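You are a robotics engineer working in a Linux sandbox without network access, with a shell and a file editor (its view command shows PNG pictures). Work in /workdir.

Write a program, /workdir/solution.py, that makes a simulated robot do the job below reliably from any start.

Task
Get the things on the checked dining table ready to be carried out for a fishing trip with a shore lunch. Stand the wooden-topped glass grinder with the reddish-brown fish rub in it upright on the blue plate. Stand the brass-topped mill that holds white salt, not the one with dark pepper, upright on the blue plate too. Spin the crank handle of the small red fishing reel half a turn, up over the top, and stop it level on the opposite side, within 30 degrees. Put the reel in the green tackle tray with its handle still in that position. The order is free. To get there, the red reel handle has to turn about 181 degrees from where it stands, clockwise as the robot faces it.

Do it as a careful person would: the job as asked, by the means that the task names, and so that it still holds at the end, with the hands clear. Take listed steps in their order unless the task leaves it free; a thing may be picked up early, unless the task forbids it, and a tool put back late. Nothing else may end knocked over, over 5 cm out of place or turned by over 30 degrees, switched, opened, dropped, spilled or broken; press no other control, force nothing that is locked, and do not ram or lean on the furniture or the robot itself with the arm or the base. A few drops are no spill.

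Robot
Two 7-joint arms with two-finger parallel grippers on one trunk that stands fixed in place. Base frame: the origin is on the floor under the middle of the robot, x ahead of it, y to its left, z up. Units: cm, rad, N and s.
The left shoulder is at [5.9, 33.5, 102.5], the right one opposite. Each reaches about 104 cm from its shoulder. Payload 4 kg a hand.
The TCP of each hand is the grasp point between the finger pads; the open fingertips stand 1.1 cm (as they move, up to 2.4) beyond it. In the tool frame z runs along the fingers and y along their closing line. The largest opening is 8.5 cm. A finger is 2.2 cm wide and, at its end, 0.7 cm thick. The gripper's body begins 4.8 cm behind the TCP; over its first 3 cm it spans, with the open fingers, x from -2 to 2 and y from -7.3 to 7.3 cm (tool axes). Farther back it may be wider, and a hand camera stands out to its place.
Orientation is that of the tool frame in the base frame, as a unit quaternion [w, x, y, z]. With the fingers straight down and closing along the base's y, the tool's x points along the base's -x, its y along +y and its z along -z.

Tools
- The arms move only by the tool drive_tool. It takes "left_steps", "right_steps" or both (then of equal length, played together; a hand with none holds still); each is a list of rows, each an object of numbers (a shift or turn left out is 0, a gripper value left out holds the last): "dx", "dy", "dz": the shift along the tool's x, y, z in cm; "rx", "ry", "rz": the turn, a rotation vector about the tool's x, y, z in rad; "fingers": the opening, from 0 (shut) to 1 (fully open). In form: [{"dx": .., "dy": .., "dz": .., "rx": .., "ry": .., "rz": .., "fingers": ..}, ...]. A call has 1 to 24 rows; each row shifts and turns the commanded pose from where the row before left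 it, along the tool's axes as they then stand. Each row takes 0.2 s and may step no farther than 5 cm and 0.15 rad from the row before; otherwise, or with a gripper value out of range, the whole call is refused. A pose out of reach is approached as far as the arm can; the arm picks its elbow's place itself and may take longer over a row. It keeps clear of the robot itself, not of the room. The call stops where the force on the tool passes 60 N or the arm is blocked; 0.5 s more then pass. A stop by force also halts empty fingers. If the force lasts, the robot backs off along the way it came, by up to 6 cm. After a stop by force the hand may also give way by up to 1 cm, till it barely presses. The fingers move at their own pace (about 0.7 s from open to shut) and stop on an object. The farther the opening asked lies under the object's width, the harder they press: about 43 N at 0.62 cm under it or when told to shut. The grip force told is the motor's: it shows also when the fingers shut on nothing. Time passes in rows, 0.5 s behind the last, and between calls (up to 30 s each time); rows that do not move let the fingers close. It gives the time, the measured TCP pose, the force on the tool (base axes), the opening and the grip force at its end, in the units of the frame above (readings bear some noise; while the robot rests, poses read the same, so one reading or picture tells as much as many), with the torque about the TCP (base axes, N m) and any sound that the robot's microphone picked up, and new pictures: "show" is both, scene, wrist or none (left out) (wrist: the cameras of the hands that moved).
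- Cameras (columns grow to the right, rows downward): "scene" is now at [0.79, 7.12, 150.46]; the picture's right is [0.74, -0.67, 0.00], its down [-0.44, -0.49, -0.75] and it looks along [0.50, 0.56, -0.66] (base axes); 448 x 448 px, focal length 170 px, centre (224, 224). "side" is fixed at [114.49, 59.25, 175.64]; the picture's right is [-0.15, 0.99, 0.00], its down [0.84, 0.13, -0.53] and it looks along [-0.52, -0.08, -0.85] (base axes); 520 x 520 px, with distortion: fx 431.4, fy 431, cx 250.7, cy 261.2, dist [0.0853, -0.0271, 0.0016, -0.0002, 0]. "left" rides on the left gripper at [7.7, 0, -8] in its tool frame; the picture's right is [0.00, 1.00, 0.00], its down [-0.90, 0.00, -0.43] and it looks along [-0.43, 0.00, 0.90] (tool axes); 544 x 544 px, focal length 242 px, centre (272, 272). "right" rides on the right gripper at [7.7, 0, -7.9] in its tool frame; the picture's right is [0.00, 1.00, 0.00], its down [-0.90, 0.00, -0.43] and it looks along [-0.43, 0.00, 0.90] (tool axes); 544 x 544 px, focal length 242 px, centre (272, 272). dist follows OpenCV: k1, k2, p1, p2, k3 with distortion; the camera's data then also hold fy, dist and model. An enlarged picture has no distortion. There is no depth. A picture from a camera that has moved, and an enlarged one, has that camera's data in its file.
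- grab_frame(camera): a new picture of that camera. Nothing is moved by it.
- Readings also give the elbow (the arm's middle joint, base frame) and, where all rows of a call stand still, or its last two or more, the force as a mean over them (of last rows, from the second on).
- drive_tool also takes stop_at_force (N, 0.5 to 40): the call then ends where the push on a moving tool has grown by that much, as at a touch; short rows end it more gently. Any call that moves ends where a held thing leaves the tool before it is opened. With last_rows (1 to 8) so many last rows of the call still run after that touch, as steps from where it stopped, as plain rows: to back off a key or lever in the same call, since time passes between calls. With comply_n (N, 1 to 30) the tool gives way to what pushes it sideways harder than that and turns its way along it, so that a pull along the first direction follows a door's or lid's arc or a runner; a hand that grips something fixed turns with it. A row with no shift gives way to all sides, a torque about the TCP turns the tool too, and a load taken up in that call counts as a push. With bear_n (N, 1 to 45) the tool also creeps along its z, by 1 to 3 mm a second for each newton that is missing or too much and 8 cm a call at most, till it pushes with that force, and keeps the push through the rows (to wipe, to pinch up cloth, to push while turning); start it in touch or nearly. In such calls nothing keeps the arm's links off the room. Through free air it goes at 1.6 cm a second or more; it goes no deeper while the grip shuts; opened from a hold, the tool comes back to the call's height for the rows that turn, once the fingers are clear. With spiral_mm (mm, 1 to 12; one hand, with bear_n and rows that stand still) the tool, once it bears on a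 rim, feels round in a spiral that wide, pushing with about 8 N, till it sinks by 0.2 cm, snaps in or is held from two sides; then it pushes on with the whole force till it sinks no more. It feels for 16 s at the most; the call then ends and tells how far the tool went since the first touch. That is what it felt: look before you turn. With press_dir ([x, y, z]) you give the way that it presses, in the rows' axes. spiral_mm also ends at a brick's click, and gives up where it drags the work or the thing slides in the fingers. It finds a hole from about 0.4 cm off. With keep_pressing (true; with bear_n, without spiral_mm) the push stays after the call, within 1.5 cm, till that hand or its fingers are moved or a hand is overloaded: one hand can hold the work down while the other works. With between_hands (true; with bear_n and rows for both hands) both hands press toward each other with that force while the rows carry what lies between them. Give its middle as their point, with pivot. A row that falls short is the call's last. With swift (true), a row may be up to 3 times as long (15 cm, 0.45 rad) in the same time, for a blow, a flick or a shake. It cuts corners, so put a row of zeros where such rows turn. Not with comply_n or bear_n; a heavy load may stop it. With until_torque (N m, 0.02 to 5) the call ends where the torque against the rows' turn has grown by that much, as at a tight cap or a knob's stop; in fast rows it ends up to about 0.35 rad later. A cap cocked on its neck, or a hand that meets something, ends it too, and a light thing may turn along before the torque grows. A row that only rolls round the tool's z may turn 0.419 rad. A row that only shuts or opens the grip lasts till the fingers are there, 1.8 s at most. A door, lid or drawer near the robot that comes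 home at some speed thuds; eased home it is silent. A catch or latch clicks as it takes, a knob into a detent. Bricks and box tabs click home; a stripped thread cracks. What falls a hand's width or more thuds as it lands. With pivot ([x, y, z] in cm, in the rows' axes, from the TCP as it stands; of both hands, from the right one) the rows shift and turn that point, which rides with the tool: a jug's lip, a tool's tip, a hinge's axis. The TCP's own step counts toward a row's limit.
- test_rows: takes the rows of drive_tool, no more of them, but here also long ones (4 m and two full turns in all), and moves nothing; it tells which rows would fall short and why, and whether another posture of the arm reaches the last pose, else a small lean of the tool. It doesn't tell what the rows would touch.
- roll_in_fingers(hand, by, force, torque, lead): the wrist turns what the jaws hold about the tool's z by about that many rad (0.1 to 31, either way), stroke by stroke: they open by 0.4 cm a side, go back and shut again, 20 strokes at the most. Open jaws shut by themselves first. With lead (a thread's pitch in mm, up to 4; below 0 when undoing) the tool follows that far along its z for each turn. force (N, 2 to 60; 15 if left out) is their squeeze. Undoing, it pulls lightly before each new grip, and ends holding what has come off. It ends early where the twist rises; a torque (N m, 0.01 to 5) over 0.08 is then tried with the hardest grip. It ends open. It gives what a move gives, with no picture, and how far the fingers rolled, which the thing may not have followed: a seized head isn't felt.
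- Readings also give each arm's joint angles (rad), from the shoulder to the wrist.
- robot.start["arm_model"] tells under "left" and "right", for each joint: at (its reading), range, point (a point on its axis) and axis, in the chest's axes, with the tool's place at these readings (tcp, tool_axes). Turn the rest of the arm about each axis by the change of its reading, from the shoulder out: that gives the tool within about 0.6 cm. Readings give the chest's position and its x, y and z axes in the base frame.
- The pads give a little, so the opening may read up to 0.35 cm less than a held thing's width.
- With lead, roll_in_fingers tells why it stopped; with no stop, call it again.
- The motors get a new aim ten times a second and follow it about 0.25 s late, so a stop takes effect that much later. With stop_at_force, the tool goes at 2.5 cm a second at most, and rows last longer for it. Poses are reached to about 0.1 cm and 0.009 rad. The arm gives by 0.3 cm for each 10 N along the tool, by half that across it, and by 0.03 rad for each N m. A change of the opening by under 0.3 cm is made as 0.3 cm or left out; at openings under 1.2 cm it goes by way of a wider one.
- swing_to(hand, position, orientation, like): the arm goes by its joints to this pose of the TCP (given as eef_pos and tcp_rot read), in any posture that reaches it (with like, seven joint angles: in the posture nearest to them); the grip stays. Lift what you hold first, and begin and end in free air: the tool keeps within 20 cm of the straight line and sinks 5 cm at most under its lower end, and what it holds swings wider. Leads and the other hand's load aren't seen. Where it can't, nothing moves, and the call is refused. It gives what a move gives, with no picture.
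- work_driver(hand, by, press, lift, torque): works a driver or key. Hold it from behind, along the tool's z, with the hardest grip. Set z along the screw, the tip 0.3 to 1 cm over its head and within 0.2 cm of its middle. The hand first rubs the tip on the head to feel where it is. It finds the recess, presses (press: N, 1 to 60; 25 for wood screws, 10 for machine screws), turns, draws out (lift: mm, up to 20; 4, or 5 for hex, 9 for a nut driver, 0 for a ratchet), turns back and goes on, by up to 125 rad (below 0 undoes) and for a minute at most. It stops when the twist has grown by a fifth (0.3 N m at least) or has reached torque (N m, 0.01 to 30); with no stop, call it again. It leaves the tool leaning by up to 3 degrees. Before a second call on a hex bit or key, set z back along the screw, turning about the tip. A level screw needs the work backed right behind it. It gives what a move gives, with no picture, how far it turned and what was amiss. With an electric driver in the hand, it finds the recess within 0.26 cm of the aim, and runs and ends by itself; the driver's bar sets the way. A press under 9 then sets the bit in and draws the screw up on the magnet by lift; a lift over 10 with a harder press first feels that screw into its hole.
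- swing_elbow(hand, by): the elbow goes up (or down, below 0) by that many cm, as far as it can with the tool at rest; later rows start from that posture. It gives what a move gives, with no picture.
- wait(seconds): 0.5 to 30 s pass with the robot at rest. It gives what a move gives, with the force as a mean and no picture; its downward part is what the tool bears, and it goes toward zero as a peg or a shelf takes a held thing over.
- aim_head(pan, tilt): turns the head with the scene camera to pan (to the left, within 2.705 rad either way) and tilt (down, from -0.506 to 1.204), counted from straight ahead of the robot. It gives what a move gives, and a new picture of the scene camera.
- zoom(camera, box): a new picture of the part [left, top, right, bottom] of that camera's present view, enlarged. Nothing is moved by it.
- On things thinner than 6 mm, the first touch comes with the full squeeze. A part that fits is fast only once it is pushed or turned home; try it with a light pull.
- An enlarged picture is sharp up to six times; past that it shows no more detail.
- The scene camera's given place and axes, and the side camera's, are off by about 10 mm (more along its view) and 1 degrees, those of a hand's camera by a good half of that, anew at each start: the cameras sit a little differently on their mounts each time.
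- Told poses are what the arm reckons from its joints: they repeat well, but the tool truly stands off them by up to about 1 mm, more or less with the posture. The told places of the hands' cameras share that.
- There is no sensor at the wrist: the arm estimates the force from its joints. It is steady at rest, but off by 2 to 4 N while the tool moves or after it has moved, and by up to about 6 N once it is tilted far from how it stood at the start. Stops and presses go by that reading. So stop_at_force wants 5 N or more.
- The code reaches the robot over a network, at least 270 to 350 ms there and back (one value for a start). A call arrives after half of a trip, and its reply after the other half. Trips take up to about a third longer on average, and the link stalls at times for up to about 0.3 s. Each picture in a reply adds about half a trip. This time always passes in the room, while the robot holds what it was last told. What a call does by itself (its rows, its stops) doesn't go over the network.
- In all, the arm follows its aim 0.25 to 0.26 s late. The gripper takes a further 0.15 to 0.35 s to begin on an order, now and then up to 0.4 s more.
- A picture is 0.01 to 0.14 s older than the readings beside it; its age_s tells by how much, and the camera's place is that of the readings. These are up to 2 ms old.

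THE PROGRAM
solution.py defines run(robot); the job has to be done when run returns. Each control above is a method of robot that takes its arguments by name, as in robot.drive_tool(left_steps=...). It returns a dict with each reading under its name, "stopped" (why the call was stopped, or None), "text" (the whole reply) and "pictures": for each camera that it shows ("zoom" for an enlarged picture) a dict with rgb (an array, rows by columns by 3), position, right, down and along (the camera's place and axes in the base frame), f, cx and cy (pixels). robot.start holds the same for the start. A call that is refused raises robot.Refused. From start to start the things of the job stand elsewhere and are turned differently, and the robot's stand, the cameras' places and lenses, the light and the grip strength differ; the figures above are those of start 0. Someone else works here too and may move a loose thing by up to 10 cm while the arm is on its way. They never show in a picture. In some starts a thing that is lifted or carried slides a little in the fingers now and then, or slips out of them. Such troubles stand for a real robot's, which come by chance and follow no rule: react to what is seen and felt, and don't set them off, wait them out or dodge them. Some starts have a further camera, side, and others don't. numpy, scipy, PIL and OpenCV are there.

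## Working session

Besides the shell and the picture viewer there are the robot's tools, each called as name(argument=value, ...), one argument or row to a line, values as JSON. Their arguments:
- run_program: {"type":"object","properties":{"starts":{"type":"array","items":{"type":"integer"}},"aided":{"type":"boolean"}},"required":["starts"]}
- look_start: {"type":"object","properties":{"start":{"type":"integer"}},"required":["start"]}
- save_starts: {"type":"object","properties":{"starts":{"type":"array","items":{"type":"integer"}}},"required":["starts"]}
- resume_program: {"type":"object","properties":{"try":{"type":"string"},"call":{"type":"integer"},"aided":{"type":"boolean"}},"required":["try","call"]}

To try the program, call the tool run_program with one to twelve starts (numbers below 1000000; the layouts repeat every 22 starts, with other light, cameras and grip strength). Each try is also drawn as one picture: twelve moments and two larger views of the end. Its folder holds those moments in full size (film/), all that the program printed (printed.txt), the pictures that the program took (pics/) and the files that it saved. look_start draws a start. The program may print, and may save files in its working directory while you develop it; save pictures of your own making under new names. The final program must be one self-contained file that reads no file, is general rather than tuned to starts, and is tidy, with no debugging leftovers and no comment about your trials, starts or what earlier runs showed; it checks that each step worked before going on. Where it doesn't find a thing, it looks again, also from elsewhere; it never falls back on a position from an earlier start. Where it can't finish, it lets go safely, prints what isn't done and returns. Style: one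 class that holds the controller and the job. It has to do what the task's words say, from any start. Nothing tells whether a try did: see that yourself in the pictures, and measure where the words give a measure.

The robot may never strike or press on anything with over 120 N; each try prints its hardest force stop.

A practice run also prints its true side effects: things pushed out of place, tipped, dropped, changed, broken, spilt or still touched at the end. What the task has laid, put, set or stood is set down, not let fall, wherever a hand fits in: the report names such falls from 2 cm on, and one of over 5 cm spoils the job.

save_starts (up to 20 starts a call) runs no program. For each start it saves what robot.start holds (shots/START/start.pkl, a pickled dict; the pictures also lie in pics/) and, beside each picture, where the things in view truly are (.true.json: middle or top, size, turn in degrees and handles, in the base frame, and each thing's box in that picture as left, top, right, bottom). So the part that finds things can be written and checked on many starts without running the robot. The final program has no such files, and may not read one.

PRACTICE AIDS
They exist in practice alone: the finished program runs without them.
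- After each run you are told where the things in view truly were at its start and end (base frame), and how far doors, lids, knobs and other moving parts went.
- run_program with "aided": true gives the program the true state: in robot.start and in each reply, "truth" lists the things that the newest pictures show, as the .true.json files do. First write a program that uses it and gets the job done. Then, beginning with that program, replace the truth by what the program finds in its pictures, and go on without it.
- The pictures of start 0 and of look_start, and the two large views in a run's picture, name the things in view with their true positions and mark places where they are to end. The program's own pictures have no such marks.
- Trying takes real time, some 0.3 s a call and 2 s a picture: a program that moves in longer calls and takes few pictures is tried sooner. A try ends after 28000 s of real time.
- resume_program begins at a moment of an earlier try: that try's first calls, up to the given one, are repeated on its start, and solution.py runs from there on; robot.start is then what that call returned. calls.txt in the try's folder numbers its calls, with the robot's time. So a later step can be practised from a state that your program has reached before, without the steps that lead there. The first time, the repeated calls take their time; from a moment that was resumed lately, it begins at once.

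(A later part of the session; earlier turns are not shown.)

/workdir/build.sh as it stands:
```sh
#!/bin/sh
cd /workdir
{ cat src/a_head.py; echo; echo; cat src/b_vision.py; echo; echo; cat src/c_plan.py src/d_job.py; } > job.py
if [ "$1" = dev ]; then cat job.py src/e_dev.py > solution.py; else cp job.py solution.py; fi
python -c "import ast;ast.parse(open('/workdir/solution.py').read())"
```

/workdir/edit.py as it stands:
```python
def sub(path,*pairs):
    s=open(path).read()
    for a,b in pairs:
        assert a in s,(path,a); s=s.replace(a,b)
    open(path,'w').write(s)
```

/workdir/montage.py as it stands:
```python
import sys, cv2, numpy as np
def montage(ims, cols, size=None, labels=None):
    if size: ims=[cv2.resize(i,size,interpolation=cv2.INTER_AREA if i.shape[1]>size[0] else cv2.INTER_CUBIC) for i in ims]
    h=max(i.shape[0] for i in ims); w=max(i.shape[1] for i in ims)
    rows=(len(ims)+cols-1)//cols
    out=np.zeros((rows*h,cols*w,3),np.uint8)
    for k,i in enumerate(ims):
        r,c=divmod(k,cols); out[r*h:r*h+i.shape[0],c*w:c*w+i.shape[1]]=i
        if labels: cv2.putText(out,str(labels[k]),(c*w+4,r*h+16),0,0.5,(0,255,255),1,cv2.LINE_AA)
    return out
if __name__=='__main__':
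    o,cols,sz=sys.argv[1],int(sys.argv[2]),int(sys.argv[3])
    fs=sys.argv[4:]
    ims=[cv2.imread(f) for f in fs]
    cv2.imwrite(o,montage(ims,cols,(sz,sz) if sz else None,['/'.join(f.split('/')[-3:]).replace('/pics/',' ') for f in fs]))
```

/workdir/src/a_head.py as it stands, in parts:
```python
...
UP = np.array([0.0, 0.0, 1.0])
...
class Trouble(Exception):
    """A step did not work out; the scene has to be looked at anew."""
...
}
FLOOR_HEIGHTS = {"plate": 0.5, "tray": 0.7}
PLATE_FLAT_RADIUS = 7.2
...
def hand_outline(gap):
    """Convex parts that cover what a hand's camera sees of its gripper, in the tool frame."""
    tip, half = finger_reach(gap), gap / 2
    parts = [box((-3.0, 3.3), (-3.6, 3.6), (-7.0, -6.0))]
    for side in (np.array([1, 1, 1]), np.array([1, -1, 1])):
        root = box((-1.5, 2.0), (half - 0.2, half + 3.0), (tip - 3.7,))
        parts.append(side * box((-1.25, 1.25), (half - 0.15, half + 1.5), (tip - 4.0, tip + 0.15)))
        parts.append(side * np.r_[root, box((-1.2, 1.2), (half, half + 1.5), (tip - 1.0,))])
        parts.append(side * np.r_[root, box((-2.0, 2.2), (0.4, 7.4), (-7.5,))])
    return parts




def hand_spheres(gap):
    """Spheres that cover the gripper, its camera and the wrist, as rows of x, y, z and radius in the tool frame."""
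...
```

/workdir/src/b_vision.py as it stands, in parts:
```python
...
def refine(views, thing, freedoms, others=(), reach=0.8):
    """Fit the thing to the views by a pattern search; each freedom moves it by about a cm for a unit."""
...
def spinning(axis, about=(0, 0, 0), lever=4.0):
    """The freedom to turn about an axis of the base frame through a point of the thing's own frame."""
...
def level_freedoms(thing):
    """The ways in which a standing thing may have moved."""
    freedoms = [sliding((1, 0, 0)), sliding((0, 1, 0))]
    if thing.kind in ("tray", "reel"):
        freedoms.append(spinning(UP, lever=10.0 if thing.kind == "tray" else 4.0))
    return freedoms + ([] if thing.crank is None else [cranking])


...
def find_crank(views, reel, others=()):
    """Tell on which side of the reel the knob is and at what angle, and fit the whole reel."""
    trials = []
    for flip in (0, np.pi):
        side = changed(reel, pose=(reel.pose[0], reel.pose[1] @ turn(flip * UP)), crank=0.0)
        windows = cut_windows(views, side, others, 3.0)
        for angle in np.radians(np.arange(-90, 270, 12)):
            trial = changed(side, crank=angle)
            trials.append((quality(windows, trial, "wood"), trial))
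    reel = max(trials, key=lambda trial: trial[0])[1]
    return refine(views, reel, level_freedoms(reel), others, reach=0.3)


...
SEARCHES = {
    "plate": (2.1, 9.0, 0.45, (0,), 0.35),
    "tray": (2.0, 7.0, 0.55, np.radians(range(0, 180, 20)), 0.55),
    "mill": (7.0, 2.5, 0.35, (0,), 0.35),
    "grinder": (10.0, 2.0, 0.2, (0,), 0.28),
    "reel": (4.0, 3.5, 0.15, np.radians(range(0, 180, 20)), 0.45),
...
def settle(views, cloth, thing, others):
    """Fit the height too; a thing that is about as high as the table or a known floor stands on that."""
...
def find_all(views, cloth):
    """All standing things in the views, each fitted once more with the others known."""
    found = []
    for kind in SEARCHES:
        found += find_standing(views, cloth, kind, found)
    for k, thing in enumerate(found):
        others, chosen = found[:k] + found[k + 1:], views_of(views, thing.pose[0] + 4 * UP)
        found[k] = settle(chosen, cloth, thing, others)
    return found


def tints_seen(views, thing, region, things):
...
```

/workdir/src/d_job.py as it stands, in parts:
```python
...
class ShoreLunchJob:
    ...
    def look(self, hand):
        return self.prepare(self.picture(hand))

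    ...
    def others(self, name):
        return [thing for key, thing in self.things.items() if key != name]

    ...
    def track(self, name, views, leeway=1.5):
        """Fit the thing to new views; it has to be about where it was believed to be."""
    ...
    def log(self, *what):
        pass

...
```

```bash
cd /workdir; cat src/d_job.py
```

```text
# ---------------------------------------------------------------- the job

class ShoreLunchJob:
    """Surveys the table with the hand cameras, then does each step and checks it by sight."""

    def __init__(self, robot):
        self.robot = robot
        self.reading = robot.start
        self.direction = 0.8 * robot.start["head pan, tilt"][0]
        self.mounts = self.cloth = self.crank_goal = self.load = None
        self.things = {}
        self.clutter = np.zeros((0, 3))

    # ------------------------------------------------------------ moving

    def call(self, control, **arguments):
        try:
            reply = getattr(self.robot, control)(**arguments)
        except self.robot.Refused as refusal:
            raise Trouble(f"{control} was refused: {refusal}") from refusal
        if "left_eef_pos" in reply:
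            self.reading = reply
        return reply

    def tool(self, hand):
        w, x, y, z = self.reading[f"{hand}_tcp_rot"]
        return np.array(self.reading[f"{hand}_eef_pos"], float), Rotation.from_quat([x, y, z, w]).as_matrix()

    def gap(self, hand):
        return self.reading[f"{hand}_finger_gap"]

    def rows(self, hand, poses):
        steps = [compose(inverse(a), b) for a, b in zip([self.tool(hand)] + poses, poses)]
        return [dict(zip(("dx", "dy", "dz", "rx", "ry", "rz"), map(float, (*shift, *turn_of(rotation)))))
                for shift, rotation in steps]

    def drive(self, hand, route, pace, opening=None, **options):
        """Follow the route. Returns why the robot stopped early, if it did."""
        rows = self.rows(hand, trace(self.tool(hand), route, *pace))
        if opening is not None:
            rows[0]["fingers"] = opening / FULL_OPENING
        for first in range(0, len(rows), 24):
            stopped = self.call("drive_tool", **{f"{hand}_steps": rows[first:first + 24]}, **options)["stopped"]
            if stopped:
                return stopped
        return None

    def move(self, hand, route, pace=BRISK, **options):
        """Follow the route and insist on getting to its end."""
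        stopped = self.drive(hand, route, pace, **options)
        shift, rotation = compose(inverse(self.tool(hand)), route[-1])
        if stopped or np.linalg.norm(shift) > 1.5 or np.linalg.norm(turn_of(rotation)) > 0.08:
            raise Trouble(f"the {hand} hand didn't get there ({stopped or 'out of reach'})")

    def reaches(self, hand, route):
        poses = trace(self.tool(hand), route, 400, 1.5)
        return "fall short" not in self.call("test_rows", **{f"{hand}_steps": self.rows(hand, poses)[:24]})["text"]

    def set_fingers(self, hand, opening):
        self.call("drive_tool", **{f"{hand}_steps": [{"fingers": min(opening / FULL_OPENING, 1.0)}]})

    def park(self, hand):
        """Raise the empty hand and bring the arm out of the way, into its usual posture."""
        position, rotation = self.tool(hand)
        if position[2] < USUAL_TABLE_HEIGHT + 20:
            self.drive(hand, [backed((position, rotation), np.clip(USUAL_TABLE_HEIGHT + 20 - position[2], 0, 9))], CAREFUL)
        pose = self.tool(hand)
        self.drive(hand, [shifted(pose, max(USUAL_TABLE_HEIGHT + 34 - pose[0][2], 0) * UP)], BRISK, opening=FULL_OPENING)
        position, rotation = survey_poses(hand, self.direction)[0]
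        azimuth = heading_of(position - WRIST_TO_TCP * rotation[:, 2] - SHOULDERS[hand])
        x, y, z, w = Rotation.from_matrix(rotation).as_quat()
        self.call("swing_to", hand=hand, position=position.tolist(), orientation=[float(v) for v in (w, x, y, z)],
                  like=[float(-azimuth if hand == "left" else azimuth), 0.4, 0.0, 1.6, 0.0, 0.3, 0.0])

    def make_way(self, hand):
        """Park the other arm, unless it is parked."""
        other = HANDS[hand == "left"]
        if np.linalg.norm(self.tool(other)[0] - survey_poses(other, self.direction)[0][0]) > 2:
            self.park(other)

    # ------------------------------------------------------------ looking

    def picture(self, hand):
        picture = self.call("grab_frame", camera=hand)["pictures"][hand]
        return make_view(hand, picture, self.tool(hand), self.gap(hand))

    def prepare(self, view):
        remount(view, self.mounts[view.camera])
        mark_hand(view)
        mark_colours(view, self.cloth)
        return view

    def look(self, hand):
        return self.prepare(self.picture(hand))

    def survey(self, aside=0.0):
        """Look over the table with both hands and find everything on it anew."""
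        views = []
        for hand in HANDS:
            self.make_way(hand)
        for hand in HANDS:
            for pose in survey_poses(hand, self.direction + aside)[::-1]:
                self.drive(hand, [pose], BRISK)
                views.append(self.picture(hand))
            self.make_way(HANDS[hand == "left"])
        if self.mounts is None:
            self.mounts, self.cloth = calibrate(views)
        views = [self.prepare(view) for view in views]
        found = find_all(views, self.cloth)
        self.things = {f"other {k}": thing for k, thing in enumerate(found)}
        for kind in SEARCHES:
            ratings = {name: filling_rating(views, thing, found) if kind in ("mill", "grinder") else thing.quality
                       for name, thing in self.things.items() if thing.kind == kind}
            if ratings and max(ratings.values()) > 0:
                self.things[kind] = self.things.pop(max(ratings, key=ratings.get))
        grid = plane_grid((-40, -130), (135, 135), 0.5, self.cloth.z)
        heights = ndimage.grey_opening(carve_heights(views, self.cloth, grid, found), 3)[::2, ::2]
        stands = [placed(thing.pose, lathe((3, -0.3), (5.5, -0.3))) for thing in found if thing.pose[0][2] > self.cloth.z + 1]
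        self.clutter = np.concatenate([grid[::2, ::2][heights >= z] + z * UP for z in np.arange(1.5, 26)] + stands)

    def others(self, name):
        return [thing for key, thing in self.things.items() if key != name]

    def scene(self, without):
        """What the hand has to keep clear of while it handles the thing of that name."""
        points = [placed(thing.pose, SOLIDS[thing.kind]) for thing in self.others(without)]
        nowhere = np.zeros((1, 3))
        return SimpleNamespace(table_z=self.cloth.z, known=cKDTree(np.concatenate(points + [nowhere])),
                               clutter=cKDTree(np.r_[self.clutter, nowhere]))

    def track(self, name, views, leeway=1.5):
        """Fit the thing to new views; it has to be about where it was believed to be."""
        before = self.things[name]
        thing = refine(views, before, level_freedoms(before), self.others(name), 0.6)
        self.log("track", name, before, thing, views)
        if thing.quality < SEARCHES[thing.kind][4] or apart(thing.pose[0], before.pose[0]) > leeway:
            raise Trouble(f"the {name} isn't where it was expected")
        self.things[name] = thing
        return thing

    def log(self, *what):
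        pass

    # ------------------------------------------------------------ where things go

    def spots_in(self, container, name, hand):
        """Costs and poses for the thing on the plate or in the tray, beside what is there already."""
        base = self.things[container]
        floor = base.pose[0] + FLOOR_HEIGHTS[container] * UP
        yaws = [turn(angle * UP) for angle in np.radians(range(0, 360, 12))]
        if container == "tray":
            spots = [(0.1 * np.linalg.norm(offset), (floor + base.pose[1] @ offset, yaw))
                     for offset, yaw in product(box((-5, -2.5, 0, 2.5, 5), (-2, 0, 2), (0,)), yaws)]
            margins = [np.min(TRAY_HALF_INSIDE - np.abs(placed(compose(inverse(base.pose), pose), SOLIDS["reel"])[:, :2]))
                       for _, pose in spots]
            return [(cost + 3 * np.exp(-margin), pose) for (cost, pose), margin in zip(spots, margins) if margin > 0.7]
        radii = {"grinder": 2.4, "mill": 3.5}
        outward = heading_of(floor - SHOULDERS[hand])
        there = [other for other in self.others(name) if other.kind in radii and holds(base, other.pose[0])]
        spots = []
        for angle in np.radians(range(-180, 180, 15)):
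            point = floor + (PLATE_FLAT_RADIUS - 0.7 - radii[name]) * level(outward + angle)
            room = min((apart(point, other.pose[0]) - radii[other.kind] - radii[name] for other in there), default=None)
            if room is None and abs(angle) < 0.6:
                spots += [(3 * angle ** 2, (point, yaw)) for yaw in yaws]
            elif room is not None and room > 0.5:
                spots += [(6 * np.exp(-room / 0.6), (point, yaw)) for yaw in yaws]
        return spots

    def free_spots(self, name, hand):
        """Costs and poses for the thing on bare cloth, with room all round and within easy reach."""
        scene = self.scene(name)
        points = plane_grid((-40, -130), (135, 135), 3.0, self.cloth.z).reshape(-1, 3)
        points = points[on_cloth(self.cloth, points, -0.4)]
        room = np.minimum(scene.known.query(points)[0], scene.clutter.query(points)[0])
        costs = ((np.linalg.norm((points - SHOULDERS[hand])[:, :2], axis=1) - 62) / 8) ** 2 + 40 * np.exp(-room / 4)
        costs += 0.02 * np.linalg.norm(points - self.things[name].pose[0], axis=1)
        for other in self.others(name):
            costs[[other.kind in FLOOR_HEIGHTS and apart(other.pose[0], point) < 14 for point in points]] = np.inf
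        spots = []
        for k, angle in product([k for k in np.argsort(costs)[:6] if room[k] > 7], np.radians(range(0, 360, 20))):
            pose = points[k], turn(angle * UP)
            spots.append((costs[k] + abs(np.sin(angle - heading_of(points[k] - SHOULDERS[hand]))), pose))
        return [spot for spot in spots if np.isfinite(spot[0])]

    def spots(self, name, destination, hand):
        return self.free_spots(name, hand) if destination is None else self.spots_in(destination, name, hand)

    # ------------------------------------------------------------ picking and placing

    def plan_transfer(self, name, destination):
        """Choose the hand and the grasp with which the thing can be both taken and set down; None if there are none."""
        thing, scene, grasps = self.things[name], self.scene(name), grasps_of(self.things[name])
        options = []
        for hand in HANDS:
            costs = np.array([cost for cost, _, _ in grasps])
            for width in {width for _, _, width in grasps}:
                alike = [k for k, grasp in enumerate(grasps) if grasp[2] == width]
                costs[alike] += visit_costs(scene, hand, [grasps[k][1] for k in alike], opening_for(width), HOVER)
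            spots = self.spots(name, destination, hand)
            for k in np.argsort(costs)[:min(40, np.isfinite(costs).sum())]:
                _, pose, width = grasps[k]
                grip = compose(inverse(pose), thing.pose)
                options += [SimpleNamespace(cost=costs[k] + cost, hand=hand, grasp=pose, grip=grip, width=width, put=put)
                            for cost, put in put_options(scene, hand, grip, width, spots)[:1]]
        for plan in sorted(options, key=lambda option: option.cost)[:25]:
            route = carry_route(scene, plan.hand, lifted(plan.grasp), shifted(plan.put, 1.5 * UP), thing, plan.grip, plan.width)
            if route is not None:
                self.make_way(plan.hand)
                way_in = travel_route(scene, self.tool(plan.hand), backed(plan.grasp, HOVER))
                if self.reaches(plan.hand, way_in + [plan.grasp] + route + [plan.put, backed(plan.put, HOVER)]):
                    return plan
        return None

    def pick(self, name, plan):
        """Go in on the thing, correcting by sight, and grip it."""
        hand, scene = plan.hand, self.scene(name)
        self.move(hand, travel_route(scene, self.tool(hand), backed(plan.grasp, HOVER)), opening=opening_for(plan.width))
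        for distance in (4.5, 0.0):
            thing = self.track(name, [self.look(hand)])
            grasp = compose(thing.pose, inverse(plan.grip))
            self.move(hand, [backed(grasp, distance + 3), backed(grasp, distance)], CAREFUL, stop_at_force=12)
        self.track(name, [self.look(hand)], leeway=1.0)
        self.set_fingers(hand, 0)
        if abs(self.gap(hand) - plan.width) > 0.7:
            raise Trouble(f"the fingers didn't close on the {name}")
        view = self.look(hand)
        seen = refine([view], thing, [sliding(axis) for axis in np.eye(3)], self.others(name), 0.4)
        grip = compose(inverse(view.tool), thing.pose)
        self.load = SimpleNamespace(name=name, hand=hand, grip=(grip[0] * [1, 0, 1] + plan.grip[0] * [0, 1, 0], grip[1]),
                                    seen=compose(inverse(view.tool), seen.pose), quality=seen.quality, slid=0.0)

    def load_has_slid(self, view):
        """See how the held thing sits in the fingers now, and tell whether that has changed."""
        load, (_, axes) = self.load, view.tool
        before = changed(self.things[load.name], pose=compose(view.tool, load.seen))
        windows = cut_windows([view], before, [], 1.5)
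        fit = max((sliding(UP)(before, -drop) for drop in np.arange(0, 6, 0.5)), key=lambda trial: agreement(windows, trial))
        fit = refine([view], fit, [sliding(UP)], reach=0.25)
        if fit.quality < load.quality - 0.2:
            fit = refine([view], fit, [sliding(UP), sliding(np.cross(UP, axes[:, 1])), spinning(axes[:, 1], inverse(load.seen)[0])])
        self.log("load", load.name, before, fit, [view])
        if self.gap(load.hand) < 2.5 or fit.quality < 0.25:
            raise Trouble(f"the {load.name} has slipped from the fingers")
        seen = compose(inverse(view.tool), fit.pose)
        shift, rotation = compose(inverse(load.seen), seen)
        slid = np.linalg.norm(shift) > 0.6 or np.linalg.norm(turn_of(rotation)) > 0.15
        if slid:
            load.grip, load.seen, load.quality = compose(load.grip, (shift, rotation)), seen, fit.quality
            load.slid += np.linalg.norm(shift)
        self.things[load.name] = changed(before, pose=compose(view.tool, load.grip))
        return slid

    def container_has_moved(self, name, view, insist):
        """Check the plate or the tray, if enough of it is in view, and take what stands in it along."""
        before, others = self.things[name], self.others(name)
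        if not insist and sample(view, view.open, parts_of(before)[0][1][None]).mean() < 0.3:
            return False
        unmoved = quality(cut_windows([view], before, others, 2.5), before)
        fit = refine([view], before, level_freedoms(before), others, 0.6)
        self.log("container", name, before, fit, [view], unmoved)
        if fit.quality < SEARCHES[before.kind][4]:
            found = find_standing([view], self.cloth, before.kind, others, near=before.pose[0])
            if not found and insist:
                raise Trouble(f"the {name} isn't where it was expected")
            fit = found[0] if found else changed(before, quality=unmoved)
        if fit.quality < unmoved + 0.15 or apart(fit.pose[0], before.pose[0]) < 0.8:
            return False
        for key, thing in self.things.items():
            if key == name or holds(before, thing.pose[0]):
                self.things[key] = changed(thing, pose=compose(compose(fit.pose, inverse(before.pose)), thing.pose))
        return True

    def plan_delivery(self, destination):
        """The tool pose for setting the load down, and the small steps that lead to just over it."""
        name, hand, grip = self.load.name, self.load.hand, self.load.grip
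        scene, here, width = self.scene(name), self.tool(hand), self.gap(hand)
        options = put_options(scene, hand, grip, width, self.spots(name, destination, hand))
        options.sort(key=lambda option: option[0] + 0.3 * np.linalg.norm(turn_of(option[1][1] @ here[1].T)))
        for _, put in options[:12]:
            route = carry_route(scene, hand, here, shifted(put, 1.5 * UP), self.things[name], grip, width)
            if route is not None and self.reaches(hand, route + [put, backed(put, HOVER)]):
                return put, trace(here, route[:-1], 1.2, 0.08)
        raise Trouble(f"there is no way to set the {name} down")

    def deliver(self, destination):
        """Carry the load low and in short legs, watching how it sits, and set it down.

        A load that has slid far is set down early, on bare cloth, to be gripped afresh.
        """
        load = self.load
        self.move(load.hand, [lifted(self.tool(load.hand))], CAREFUL)
        put, ahead = None, []
        for _ in range(80):
            view = self.look(load.hand)
            changes = self.load_has_slid(view)
            if destination is not None and put is not None:
                changes |= self.container_has_moved(destination, view, insist=not ahead)
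            scene = self.scene(load.name)
            room = room_below(scene, view.tool, self.things[load.name], load.grip)
            over_cloth = floor_under(view.tool[0], 0, self.others(load.name)) == 0 and room > 1.0
            if load.slid > 1.5 and over_cloth:
                return self.set_down(lowered(scene, view.tool, load.grip))
            if changes or put is None:
                put, ahead = self.plan_delivery(destination)
            elif not ahead:
                return self.set_down(put)
            count = 1 + sum(np.cumsum([apart(a[0], b[0]) for a, b in zip(ahead, ahead[1:])]) < min(room + 1.8, 7))
            self.move(load.hand, ahead[:count], CAREFUL)
            ahead = ahead[count:]
        raise Trouble(f"the {load.name} doesn't get to its place")

    def set_down(self, put):
        """Lower the load until it bears, let go, draw back and see that it stands."""
        name, hand, grip = self.load.name, self.load.hand, self.load.grip
        height = self.tool(hand)[0][2] - put[0][2]
        if height < 1.3 or not self.drive(hand, [shifted(put, height * UP), shifted(put, 1.2 * UP)], (0.5, 0.05), stop_at_force=7):
            stopped = self.drive(hand, [shifted(put, -1.5 * UP)], CREEPING, stop_at_force=6)
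            self.log("down", name, stopped, self.tool(hand)[0][2] - put[0][2])
        self.things[name] = changed(self.things[name], pose=compose(put, grip))
        self.set_fingers(hand, self.gap(hand) + RELEASE)
        self.load = None
        self.move(hand, [backed(self.tool(hand), HOVER)], CAREFUL)
        self.track(name, [self.look(hand)], leeway=2.5)

    def transfer(self, name, destination):
        """Bring the thing towards the plate, the tray or (None) a free spot. Returns False if no way is found."""
        plan = self.plan_transfer(name, destination)
        self.log("plan", name, destination, plan)
        if plan is not None:
            self.pick(name, plan)
            self.deliver(destination)
        return plan is not None

    # ------------------------------------------------------------ the crank

    def plan_cranking(self):
        reel, scene = self.things["reel"], self.scene("reel")
        plans = [plan for hand in HANDS for plan in stroke_plans(scene, hand, reel, self.crank_goal)]
        for plan in sorted(plans, key=lambda option: option.cost)[:25]:
            poses = [knob_grasp(reel, crank, lean, plan.pitch, plan.side)
                     for crank, lean in product(np.linspace(reel.crank, self.crank_goal, 3), plan.leans)]
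            self.make_way(plan.hand)
            way_in = travel_route(scene, self.tool(plan.hand), backed(poses[1], KNOB_HOVER))
            if plan.cost < 8 and self.reaches(plan.hand, way_in + poses):
                return plan
        return None

    def turn_crank(self):
        """Pinch the knob and roll the hand round the crank's axis, stroke by stroke. Returns False if there is no room."""
        plan = self.plan_cranking()
        self.log("crank plan", plan)
        if plan is None:
            return False
        hand, (first, last) = plan.hand, plan.leans

        def at(lean, crank=None):
            reel = self.things["reel"]
            return knob_grasp(reel, reel.crank if crank is None else crank, lean, plan.pitch, plan.side)

        self.move(hand, travel_route(self.scene("reel"), self.tool(hand), backed(at(last), HOVER)), opening=KNOB_OPENING)
        self.track("reel", [self.look(hand)])
        self.move(hand, [backed(at(last), KNOB_HOVER)], CAREFUL)
        for _ in range(10):
            views = [self.look(hand)]
            self.move(hand, [backed(at(lean), KNOB_HOVER) for lean in np.linspace(last, first, 5)[1:]])
            reel = self.track("reel", views + [self.look(hand)])
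            remaining = self.crank_goal - reel.crank
            if abs(remaining) < 0.17:
                self.move(hand, [backed(self.tool(hand), HOVER - KNOB_HOVER)], CAREFUL)
                return True
            stroke = remaining / max(np.ceil(abs(remaining) / (last - first) - 0.15), 1)
            start = (first + last - stroke) / 2
            self.move(hand, [backed(at(start), KNOB_HOVER), backed(at(start), 2.5)], CAREFUL)
            self.move(hand, [at(start)], CAREFUL, stop_at_force=10)
            self.set_fingers(hand, KNOB_WIDTH - 0.45)
            self.log("knob", self.gap(hand), self.reading[f"{hand}_grip_force"])
            if self.gap(hand) > KNOB_WIDTH + 0.5:
                raise Trouble("the fingers closed on more than the knob")
            self.move(hand, [at(start + part, reel.crank + part) for part in np.linspace(0, stroke, 13)[1:]], CAREFUL)
            self.log("stroke", stroke, self.reading[f"{hand}_force"])
            self.set_fingers(hand, KNOB_OPENING)
            self.things["reel"] = changed(reel, crank=reel.crank + stroke)
            self.move(hand, [backed(self.tool(hand), KNOB_HOVER)], CAREFUL)
        raise Trouble("the crank doesn't follow")

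    # ------------------------------------------------------------ the steps

    def rests_in(self, name, container):
        if name not in self.things or container not in self.things:
            return False
        base, foot = self.things[container], self.things[name].pose[0]
        return holds(base, foot) and abs(foot[2] - base.pose[0][2] - FLOOR_HEIGHTS[container]) < 0.5

    def cranked(self):
        return "reel" in self.things and abs(self.things["reel"].crank - self.crank_goal) < 0.3

    def undone(self):
        checks = {"the grinder isn't on the plate": self.rests_in("grinder", "plate"),
                  "the salt mill isn't on the plate": self.rests_in("mill", "plate"),
                  "the reel's handle isn't turned": self.cranked(),
                  "the reel isn't in the tray": self.rests_in("reel", "tray")}
        return [text for text, done in checks.items() if not done]

    def bring(self, name, container):
        """Bring the thing into its container, by way of a free spot if no grasp serves both ends."""
        for _ in range(5):
            if name not in self.things or container not in self.things or self.rests_in(name, container):
                return
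            if not (self.transfer(name, container) or self.transfer(name, None)):
                return

    def work(self):
        self.bring("grinder", "plate")
        self.bring("mill", "plate")
        for _ in range(3):
            if "reel" not in self.things or self.cranked() or not (self.turn_crank() or self.transfer("reel", None)):
                break
        if self.cranked():
            self.bring("reel", "tray")

    def let_go(self):
        """Set down whatever a hand still holds, and open the fingers."""
        if self.load is not None and self.gap(self.load.hand) > 2.5:
            try:
                self.deliver(None)
            except Trouble as trouble:
                print(f"Setting it down on the spot, since {trouble}.")
        if self.load is not None and self.gap(self.load.hand) > 2.5:
            tool = self.tool(self.load.hand)
            self.drive(self.load.hand, [shifted(tool, (self.cloth.z + 3 - tool[0][2]) * UP)], CREEPING, stop_at_force=6)
        self.load = None
        for hand in HANDS:
            if self.gap(hand) < FULL_OPENING - 0.3:
                self.set_fingers(hand, max(self.gap(hand) + RELEASE, KNOB_OPENING))

    def run(self):
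        for hand in HANDS:
            self.park(hand)
        for attempt in range(4):
            try:
                self.survey()
                if self.crank_goal is None and "reel" in self.things:
                    self.crank_goal = np.pi if np.cos(self.things["reel"].crank) > 0 else 0.0
                self.log("survey")
                if not self.undone():
                    break
                self.work()
            except Trouble as trouble:
                print(f"Looking anew, since {trouble}.")
                self.let_go()
        for hand in HANDS:
            self.make_way(hand)
        print("Not done: " + "; ".join(self.undone()) + "." if self.undone() else "All is done.")


def run(robot):
    ShoreLunchJob(robot).run()
```

```bash
cd /workdir; cat src/e_dev.py; cat edit.py; cat show.py; cat test_plan.py; cat test_vision.py
```

```text
# ---------------------------------------------------------------- development only
import pickle, time as _time
class DevJob(ShoreLunchJob):
    truth = {}
    n = 0
    NAMES={'plate':'enamel plate','tray':'sorting tray','mill':'brass salt mill','grinder':'spice grinder','reel':'casting reel'}
    def call(self, control, **a):
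        reply = super().call(control, **a)
        self.n += 1
        for t in reply.get('truth') or []: self.truth[t['name']] = t
        if reply.get('stopped') and 'as much as was asked' not in reply['stopped']: print('  #%d stopped:' % self.n, str(reply['stopped'])[:150])
        if 'fall short' in reply['text'] or 'out of reach' in reply['text']:
            print('  #%d' % self.n, [l[:170] for l in reply['text'].split('\n') if 'fall short' in l or 'out of reach' in l])
        return reply
    def err(self, name, t):
        s = '%s q %.2f' % (np.round(t.pose[0], 1), t.quality)
        if t.kind in ('reel','tray'): s += ' yaw %.0f' % np.degrees(heading_of(t.pose[1][:, 0]))
        if t.crank is not None: s += ' crank %.0f kq %.2f' % (np.degrees(t.crank), t.knob_quality)
        T = self.truth.get(self.NAMES.get(name))
        if T:
            s += ' ERR %s' % np.round(t.pose[0] - np.r_[T['centre'][:2], T['foot_top_z'][0]], 2)
            if name == 'reel' and 'red reel handle' in self.truth: s += ' true %s' % (self.truth['red reel handle'].get('now'),)
        return s
    def keep(self, tag, views, *more):
        slim = [SimpleNamespace(**{k: v for k, v in vars(view).items() if k not in ('tint', 'colours', 'open', 'rgb')}, jpg=cv2.imencode('.png', view.rgb)[1]) for view in views]
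        pickle.dump((slim, self.cloth, dict(self.things), dict(self.truth), *more), open('%03d_%s.pkl' % (self.n, tag), 'wb'))
    def prepare(self, view):
        self.recent = (getattr(self, 'recent', []) + [view])[-10:]
        return super().prepare(view)
    def log(self, what, *a):
        head = '#%d %.0fs %s' % (self.n, self.reading['time'], what)
        if what == 'track':
            print(head, a[0], self.err(a[0], a[2]), 'moved %.2f' % apart(a[1].pose[0], a[2].pose[0])); self.keep('track_' + a[0], a[3], a[1], a[2])
        elif what == 'load':
            tool = a[3][0].tool
            if np.linalg.norm(a[2].pose[0] - a[1].pose[0]) > 0.35 or a[2].quality < 0.5: print(head, a[0], self.err(a[0], a[2]), 'gap %.2f shift %s turn %s' % (a[3][0].gap, np.round((a[2].pose[0] - a[1].pose[0]) @ tool[1], 2), np.round(np.degrees(turn_of(a[2].pose[1] @ a[1].pose[1].T) @ tool[1]))))
            self.keep('load_' + a[0], a[3], a[1], a[2])
        elif what == 'container':
            if a[2].quality < 0.45 or apart(a[1].pose[0], a[2].pose[0]) > 0.6: print(head, a[0], self.err(a[0], a[2]), 'unmoved %.2f moved %.2f' % (a[4], apart(a[1].pose[0], a[2].pose[0])))
        elif what == 'survey':
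            print(head, 'clutter', len(self.clutter))
            for n, t in self.things.items():
                if not n.startswith('other') or t.kind not in ('mill', 'grinder'): print('     ', n, self.err(n, t))
            self.keep('survey', self.recent, self.clutter, self.mounts)
        elif what == 'plan' and a[2] is not None:
            p = a[2]; d = lambda P: '%s tilt %.0f head %.0f' % (np.round(P[0], 1), np.degrees(np.arccos(-P[1][2, 2])), np.degrees(heading_of(P[1][:, 2])))
            print(head, a[0], a[1], p.hand, 'cost %.1f w %.1f' % (p.cost, p.width), d(p.grasp), '->', d(p.put))
        elif what == 'crank plan' and a[0] is not None:
            p = a[0]; print(head, p.hand, 'cost %.1f pitch %.0f side %d' % (p.cost, np.degrees(p.pitch), p.side), np.round(np.degrees(p.leans)))
        else:
            print(head, *[np.round(x, 2) if isinstance(x, (float, np.ndarray)) else str(x)[:20] for x in a])


def run(robot):
    DevJob(robot).run()
def sub(path,*pairs):
    s=open(path).read()
    for a,b in pairs:
        assert a in s,(path,a); s=s.replace(a,b)
    open(path,'w').write(s)
import sys,pickle,glob
from solution import *
from montage import montage
def unpack(f):
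    d=pickle.load(open(f,'rb')); V=d[0]
    for v in V: v.rgb=cv2.imdecode(v.jpg,1); mark_hand(v); mark_colours(v,d[1])
    return d
def overlay(v,things,cols=((0,255,255),(0,255,0))):
    im=v.rgb[...,::-1].copy()
    for t,c in zip(things,cols):
        for _,P in parts_of(t):
            cv2.polylines(im,[cv2.convexHull(np.round(np.clip(project(v,P),-3000,3000)*16).astype(np.int32))],True,c,1,cv2.LINE_AA,4)
    return im
if __name__=='__main__':
    ims=[];lab=[]
    for f in sys.argv[3:]:
        d=unpack(f)
        for v in d[0]: ims.append(overlay(v,d[4:6] if 'survey' not in f else [])); lab.append(f[5:])
    s=int(sys.argv[2]); cv2.imwrite('v/d.png',montage(ims,int(sys.argv[1]),(s,s),lab))
import sys,time,pickle,glob
from solution import *
import solution as S
class Fake:
    class Refused(Exception): pass
    def __init__(s): s.start={'head pan, tilt':[0,0],'time':0}
class Off(DevJob):
    def __init__(s,run):
        super().__init__(Fake()); raw,truth=pickle.load(open(run+'/survey.pkl','rb')); s.truth=truth
        s.raw=[make_view(c,p,t,8.5) for c,p,t in raw if c in HANDS]; s.k=0
        s.direction=0.8 if truth['enamel plate']['centre'][1]>70 else 0
    def make_way(s,h): pass
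    def drive(s,*a,**k): pass
    def picture(s,h): s.k+=1; return s.raw[(s.k-1)%len(s.raw)]
    def tool(s,h): return survey_poses(h,s.direction)[0]
    def reaches(s,h,r): return True
    def keep(s,*a): pass
def top_view(j,name):
    im=np.zeros((175*3,265*3,3),np.uint8)+40
    def px(p): return (int((135-p[1])*3),int((135-p[0])*3))
    for p in j.clutter: cv2.circle(im,px(p),2,(0,int(60+9*(p[2]-76)),int(255-9*(p[2]-76))),-1)
    for t in j.things.values():
        for p in placed(t.pose,SOLIDS[t.kind]): cv2.circle(im,px(p),0,(255,255,255),-1)
    cv2.imwrite(name,im[:330])
if __name__=='__main__':
  for run in sys.argv[1:]:
    print('=====',run); j=Off(run); t0=time.time(); j.survey(); j.crank_goal=np.pi; print('survey',round(time.time()-t0,1),list(j.things)); top_view(j,'v/top_%s.png'%run.split('start')[-1])
    for n,d in(('grinder','plate'),('mill','plate'),('reel','tray')):
        t0=time.time()
        if n=='reel':
            p=j.plan_cranking(); j.log('crank plan',p)
            if p is None: j.log('plan',n,None,j.plan_transfer(n,None))
        p=j.plan_transfer(n,d); j.log('plan',n,d,p)
        if p: j.things[n]=changed(j.things[n],pose=compose(p.put,p.grip))
        print('   t',round(time.time()-t0,1))
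import pickle,sys,glob,time
exec(open('src/a_head.py').read()+open('src/b_vision.py').read())
from stats import full_truth
from montage import montage
def load(run):
    raw,truth=pickle.load(open(run+'/survey.pkl','rb'))
    V=[make_view(c,p,t,8.5) for c,p,t in raw if c in HANDS]
    mounts,cloth=calibrate(V)
    for v in V: mark_hand(v); mark_colours(v,cloth)
    return V,mounts,cloth,full_truth(truth)
NAMES={'plate':['enamel plate'],'tray':['sorting tray'],'mill':['brass salt mill','brass pepper mill'],'grinder':['spice grinder','salt grinder','pepper grinder'],'reel':['casting reel']}
def compare(t,truth):
    n=min(NAMES[t.kind],key=lambda n:apart(truth[n]['centre'],t.pose[0])); T=truth[n]
    e=t.pose[0]-np.r_[T['centre'][:2],T['foot_top_z'][0]]
    s='%-18s err %s q %.2f'%(n,np.round(e,2),t.quality)
    if t.kind=='tray': s+=' yaw %.1f'%((np.degrees(heading_of(t.pose[1][:,0]))-T['yaw']+90)%180-90)
    if t.kind=='reel': s+=' yaw %.1f crank %.0f kq %.2f'%(np.degrees(wrap(heading_of(t.pose[1][:,0])-np.radians(T['yaw']))),np.degrees(t.crank),t.knob_quality)
    return s
if __name__=='__main__':
  for run in sys.argv[1:]:
    t0=time.time(); V,mounts,cloth,truth=load(run); print(run,round(cloth.z,2),round(time.time()-t0,1))
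    things=find_all(V,cloth)
    for t in things:
        s=compare(t,truth)
        if t.kind in('mill','grinder'):
            s+=' rating %.2f'%filling_rating(V,t,things)
        print('  ',s)
    print('  ',round(time.time()-t0,1))
```

```bash
cd /workdir; cat > /tmp/e1.py <<'EOF'
from edit import sub
sub('src/a_head.py',('"tray": 0.7}','"tray": 0.4}'),('    return parts\n\n\n\n\ndef hand_spheres','    return parts\n\n\ndef hand_spheres'))
sub('src/b_vision.py',
('''    if thing.kind in ("tray", "reel"):
        freedoms.append(spinning(UP, lever=10.0 if thing.kind == "tray" else 4.0))
    return freedoms + ([] if thing.crank is None else [cranking])
''','''    if thing.kind in ("tray", "reel"):
        freedoms.append(spinning(UP, lever=10.0 if thing.kind == "tray" else 4.0))
    return freedoms
'''),
('return refine(views, reel, level_freedoms(reel), others, reach=0.3)','return refine(views, reel, level_freedoms(reel) + [cranking], others, reach=0.3)'),
('''        found[k] = settle(chosen, cloth, thing, others)
''','''        found[k] = settle(chosen, cloth, thing, others)
        if thing.kind == "reel":
            found[k] = find_crank(chosen, found[k], others)
'''))
sub('src/d_job.py',
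('''    def track(self, name, views, leeway=1.5):''','''    def track(self, name, views, leeway=1.5, more_freedoms=()):'''),
('thing = refine(views, before, level_freedoms(before), self.others(name), 0.6)\n        self.log("track"','thing = refine(views, before, [*level_freedoms(before), *more_freedoms], self.others(name), 0.6)\n        self.log("track"'),
('if thing.quality < SEARCHES[thing.kind][4] or apart','if thing.quality < 0.8 * SEARCHES[thing.kind][4] or apart'),
('''            reel = self.track("reel", views + [self.look(hand)])
''','''            reel = self.track("reel", views + [self.look(hand)], more_freedoms=[cranking])
            if reel.knob_quality < 0.1:
                raise Trouble("the knob isn't where it was expected")
'''),
('for attempt in range(4):','for attempt in range(8):'))
EOF
python /tmp/e1.py; ./build.sh dev; grep -h "kq" runs/014_start*/printed.txt | awk '{print}' | cut -c1-150 | head -70
```

```text
      reel [ 85.4 -14.6  76. ] q 0.67 yaw -66 crank 1 kq 0.61 ERR [ 0.01 -0.06 -0.04] true 88.9
#110 174s track reel [ 85.4 -14.7  76. ] q 0.77 yaw -66 crank 4 kq 0.57 ERR [ 0.01 -0.18 -0.04] true 88.9 moved 0.11
#114 180s track reel [ 85.4 -14.5  76. ] q 0.69 yaw -66 crank 1 kq 0.58 ERR [ 0.01 -0.03 -0.04] true 88.9 moved 0.15
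#123 196s track reel [ 85.4 -14.6  76. ] q 0.68 yaw -66 crank 61 kq 0.68 ERR [-0.02 -0.06 -0.04] true 149.5 moved 0.05
#132 214s track reel [ 85.4 -14.5  76. ] q 0.68 yaw -65 crank 119 kq 0.66 ERR [ 0.01 -0.03 -0.04] true 205.4 moved 0.05
#141 230s track reel [ 85.6 -14.5  76. ] q 0.68 yaw -65 crank 178 kq 0.60 ERR [ 0.06 -0.03 -0.04] true 265.4 moved 0.15
#145 236s track reel [ 85.5 -14.6  76. ] q 0.81 yaw -65 crank 170 kq 0.63 ERR [ 0.03 -0.1  -0.04] true 265.4 moved 0.08
#147 240s track reel [ 85.5 -14.6  76. ] q 0.81 yaw -65 crank 168 kq 0.62 ERR [ 0.03 -0.1  -0.04] true 265.4 moved 0.00
#149 243s track reel [ 85.6 -14.6  76. ] q 0.66 yaw -65 crank 187 kq 0.50 ERR [ 0.1  -0.1  -0.04] true 265.4 moved 0.08
#173 276s track reel [ 94.5 -44.2  76.7] q 0.60 yaw -72 crank 160 kq 0.57 ERR [-0.28 -0.23  0.26] true 266.5 moved 0.40
      reel [ 94.7 -44.   76.7] q 0.47 yaw -72 crank 174 kq 0.62 ERR [-0.13  0.    0.26] true 266.5
      reel [ 66.9 -16.8  76. ] q 0.70 yaw -21 crank -1 kq 0.50 ERR [ 0.14 -0.01  0.03] true 88.9
#110 169s track reel [ 66.8 -16.8  76. ] q 0.81 yaw -21 crank -8 kq 0.63 ERR [-0.01 -0.01  0.03] true 88.9 moved 0.15
#114 174s track reel [ 66.8 -16.8  76. ] q 0.79 yaw -21 crank -5 kq 0.63 ERR [-0.04 -0.01  0.03] true 88.9 moved 0.04
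#123 189s track reel [ 66.8 -16.8  76. ] q 0.78 yaw -21 crank 55 kq 0.62 ERR [-0.17  0.06  0.03] true 144.8 moved 0.08
#132 207s track reel [ 67.  -16.9  76. ] q 0.77 yaw -23 crank 121 kq 0.61 ERR [-0.22  0.12  0.03] true 203.6 moved 0.15
#141 223s track reel [ 67.1 -16.8  76. ] q 0.77 yaw -26 crank 181 kq 0.54 ERR [ 0.03 -0.01  0.03] true 266.1 moved 0.17
#145 229s track reel [ 67.1 -16.5  76. ] q 0.82 yaw -24 crank 175 kq 0.18 ERR [0.03 0.29 0.03] true 266.1 moved 0.30
#147 233s track reel [ 66.9 -22.3  76. ] q 0.47 yaw -61 crank 211 kq 0.00 ERR [-0.03  2.48  0.03] true 271.1 moved 5.82
      reel [ 67.1 -24.9  76. ] q 0.66 yaw -45 crank 185 kq 0.52 ERR [ 0.17 -0.06  0.03] true 271.1
#174 287s track reel [ 67.1 -24.5  76. ] q 0.84 yaw -44 crank 185 kq 0.00 ERR [0.17 0.28 0.03] true 271.1 moved 0.34
#176 290s track reel [ 67.1 -24.5  76. ] q 0.84 yaw -44 crank 185 kq 0.00 ERR [0.21 0.35 0.03] true 271.1 moved 0.08
#178 294s track reel [ 67.3 -24.4  76. ] q 0.80 yaw -44 crank 185 kq 0.00 ERR [0.36 0.42 0.03] true 279.9 moved 0.17
#202 323s track reel [ 95.  -36.8  76.7] q 0.47 yaw 25 crank 200 kq 0.00 ERR [-0.65  0.33  0.33] true 280.5 moved 0.47
      reel [ 95.5 -36.9  76.7] q 0.54 yaw 24 crank 192 kq 0.59 ERR [-0.12  0.16  0.33] true 280.5
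      reel [63.2 -8.9 76. ] q 0.74 yaw -105 crank -1 kq 0.65 ERR [ 0.06  0.07 -0.02] true 88.9
#101 153s track reel [63.1 -9.  76. ] q 0.80 yaw -105 crank -1 kq 0.68 ERR [-0.02 -0.01 -0.02] true 88.9 moved 0.11
#105 158s track reel [63.1 -9.  76. ] q 0.83 yaw -105 crank -1 kq 0.62 ERR [-0.02 -0.01 -0.02] true 88.9 moved 0.00
#114 173s track reel [63.2 -9.3 76. ] q 0.83 yaw -106 crank 59 kq 0.61 ERR [-0.01  0.03 -0.02] true 145.4 moved 0.29
#123 188s track reel [63.  -9.4 76. ] q 0.82 yaw -104 crank 115 kq 0.44 ERR [-0.06  0.02 -0.02] true 202.5 moved 0.19
#132 207s track reel [63.1 -9.4 76. ] q 0.81 yaw -106 crank 174 kq 0.47 ERR [-0.02 -0.02 -0.02] true 268.1 moved 0.05
#139 223s track reel [63.2 -9.5 76. ] q 0.55 yaw -106 crank 178 kq 0.62 ERR [ 0.13 -0.09 -0.02] true 268.1 moved 0.17
#141 227s track reel [63.3 -9.5 76. ] q 0.79 yaw -106 crank 176 kq 0.44 ERR [ 0.21 -0.09 -0.02] true 268.1 moved 0.08
#143 230s track reel [63.4 -9.5 76. ] q 0.84 yaw -106 crank 176 kq 0.55 ERR [ 0.28 -0.06 -0.02] true 268.1 moved 0.08
#165 259s track reel [ 73.7 -33.   76.7] q 0.45 yaw -132 crank 185 kq 0.61 ERR [ 0.19 -0.25  0.28] true 268.6 moved 0.22
      reel [ 73.5 -32.5  76.7] q 0.56 yaw -128 crank 188 kq 0.61 ERR [-0.04  0.26  0.28] true 268.6
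```

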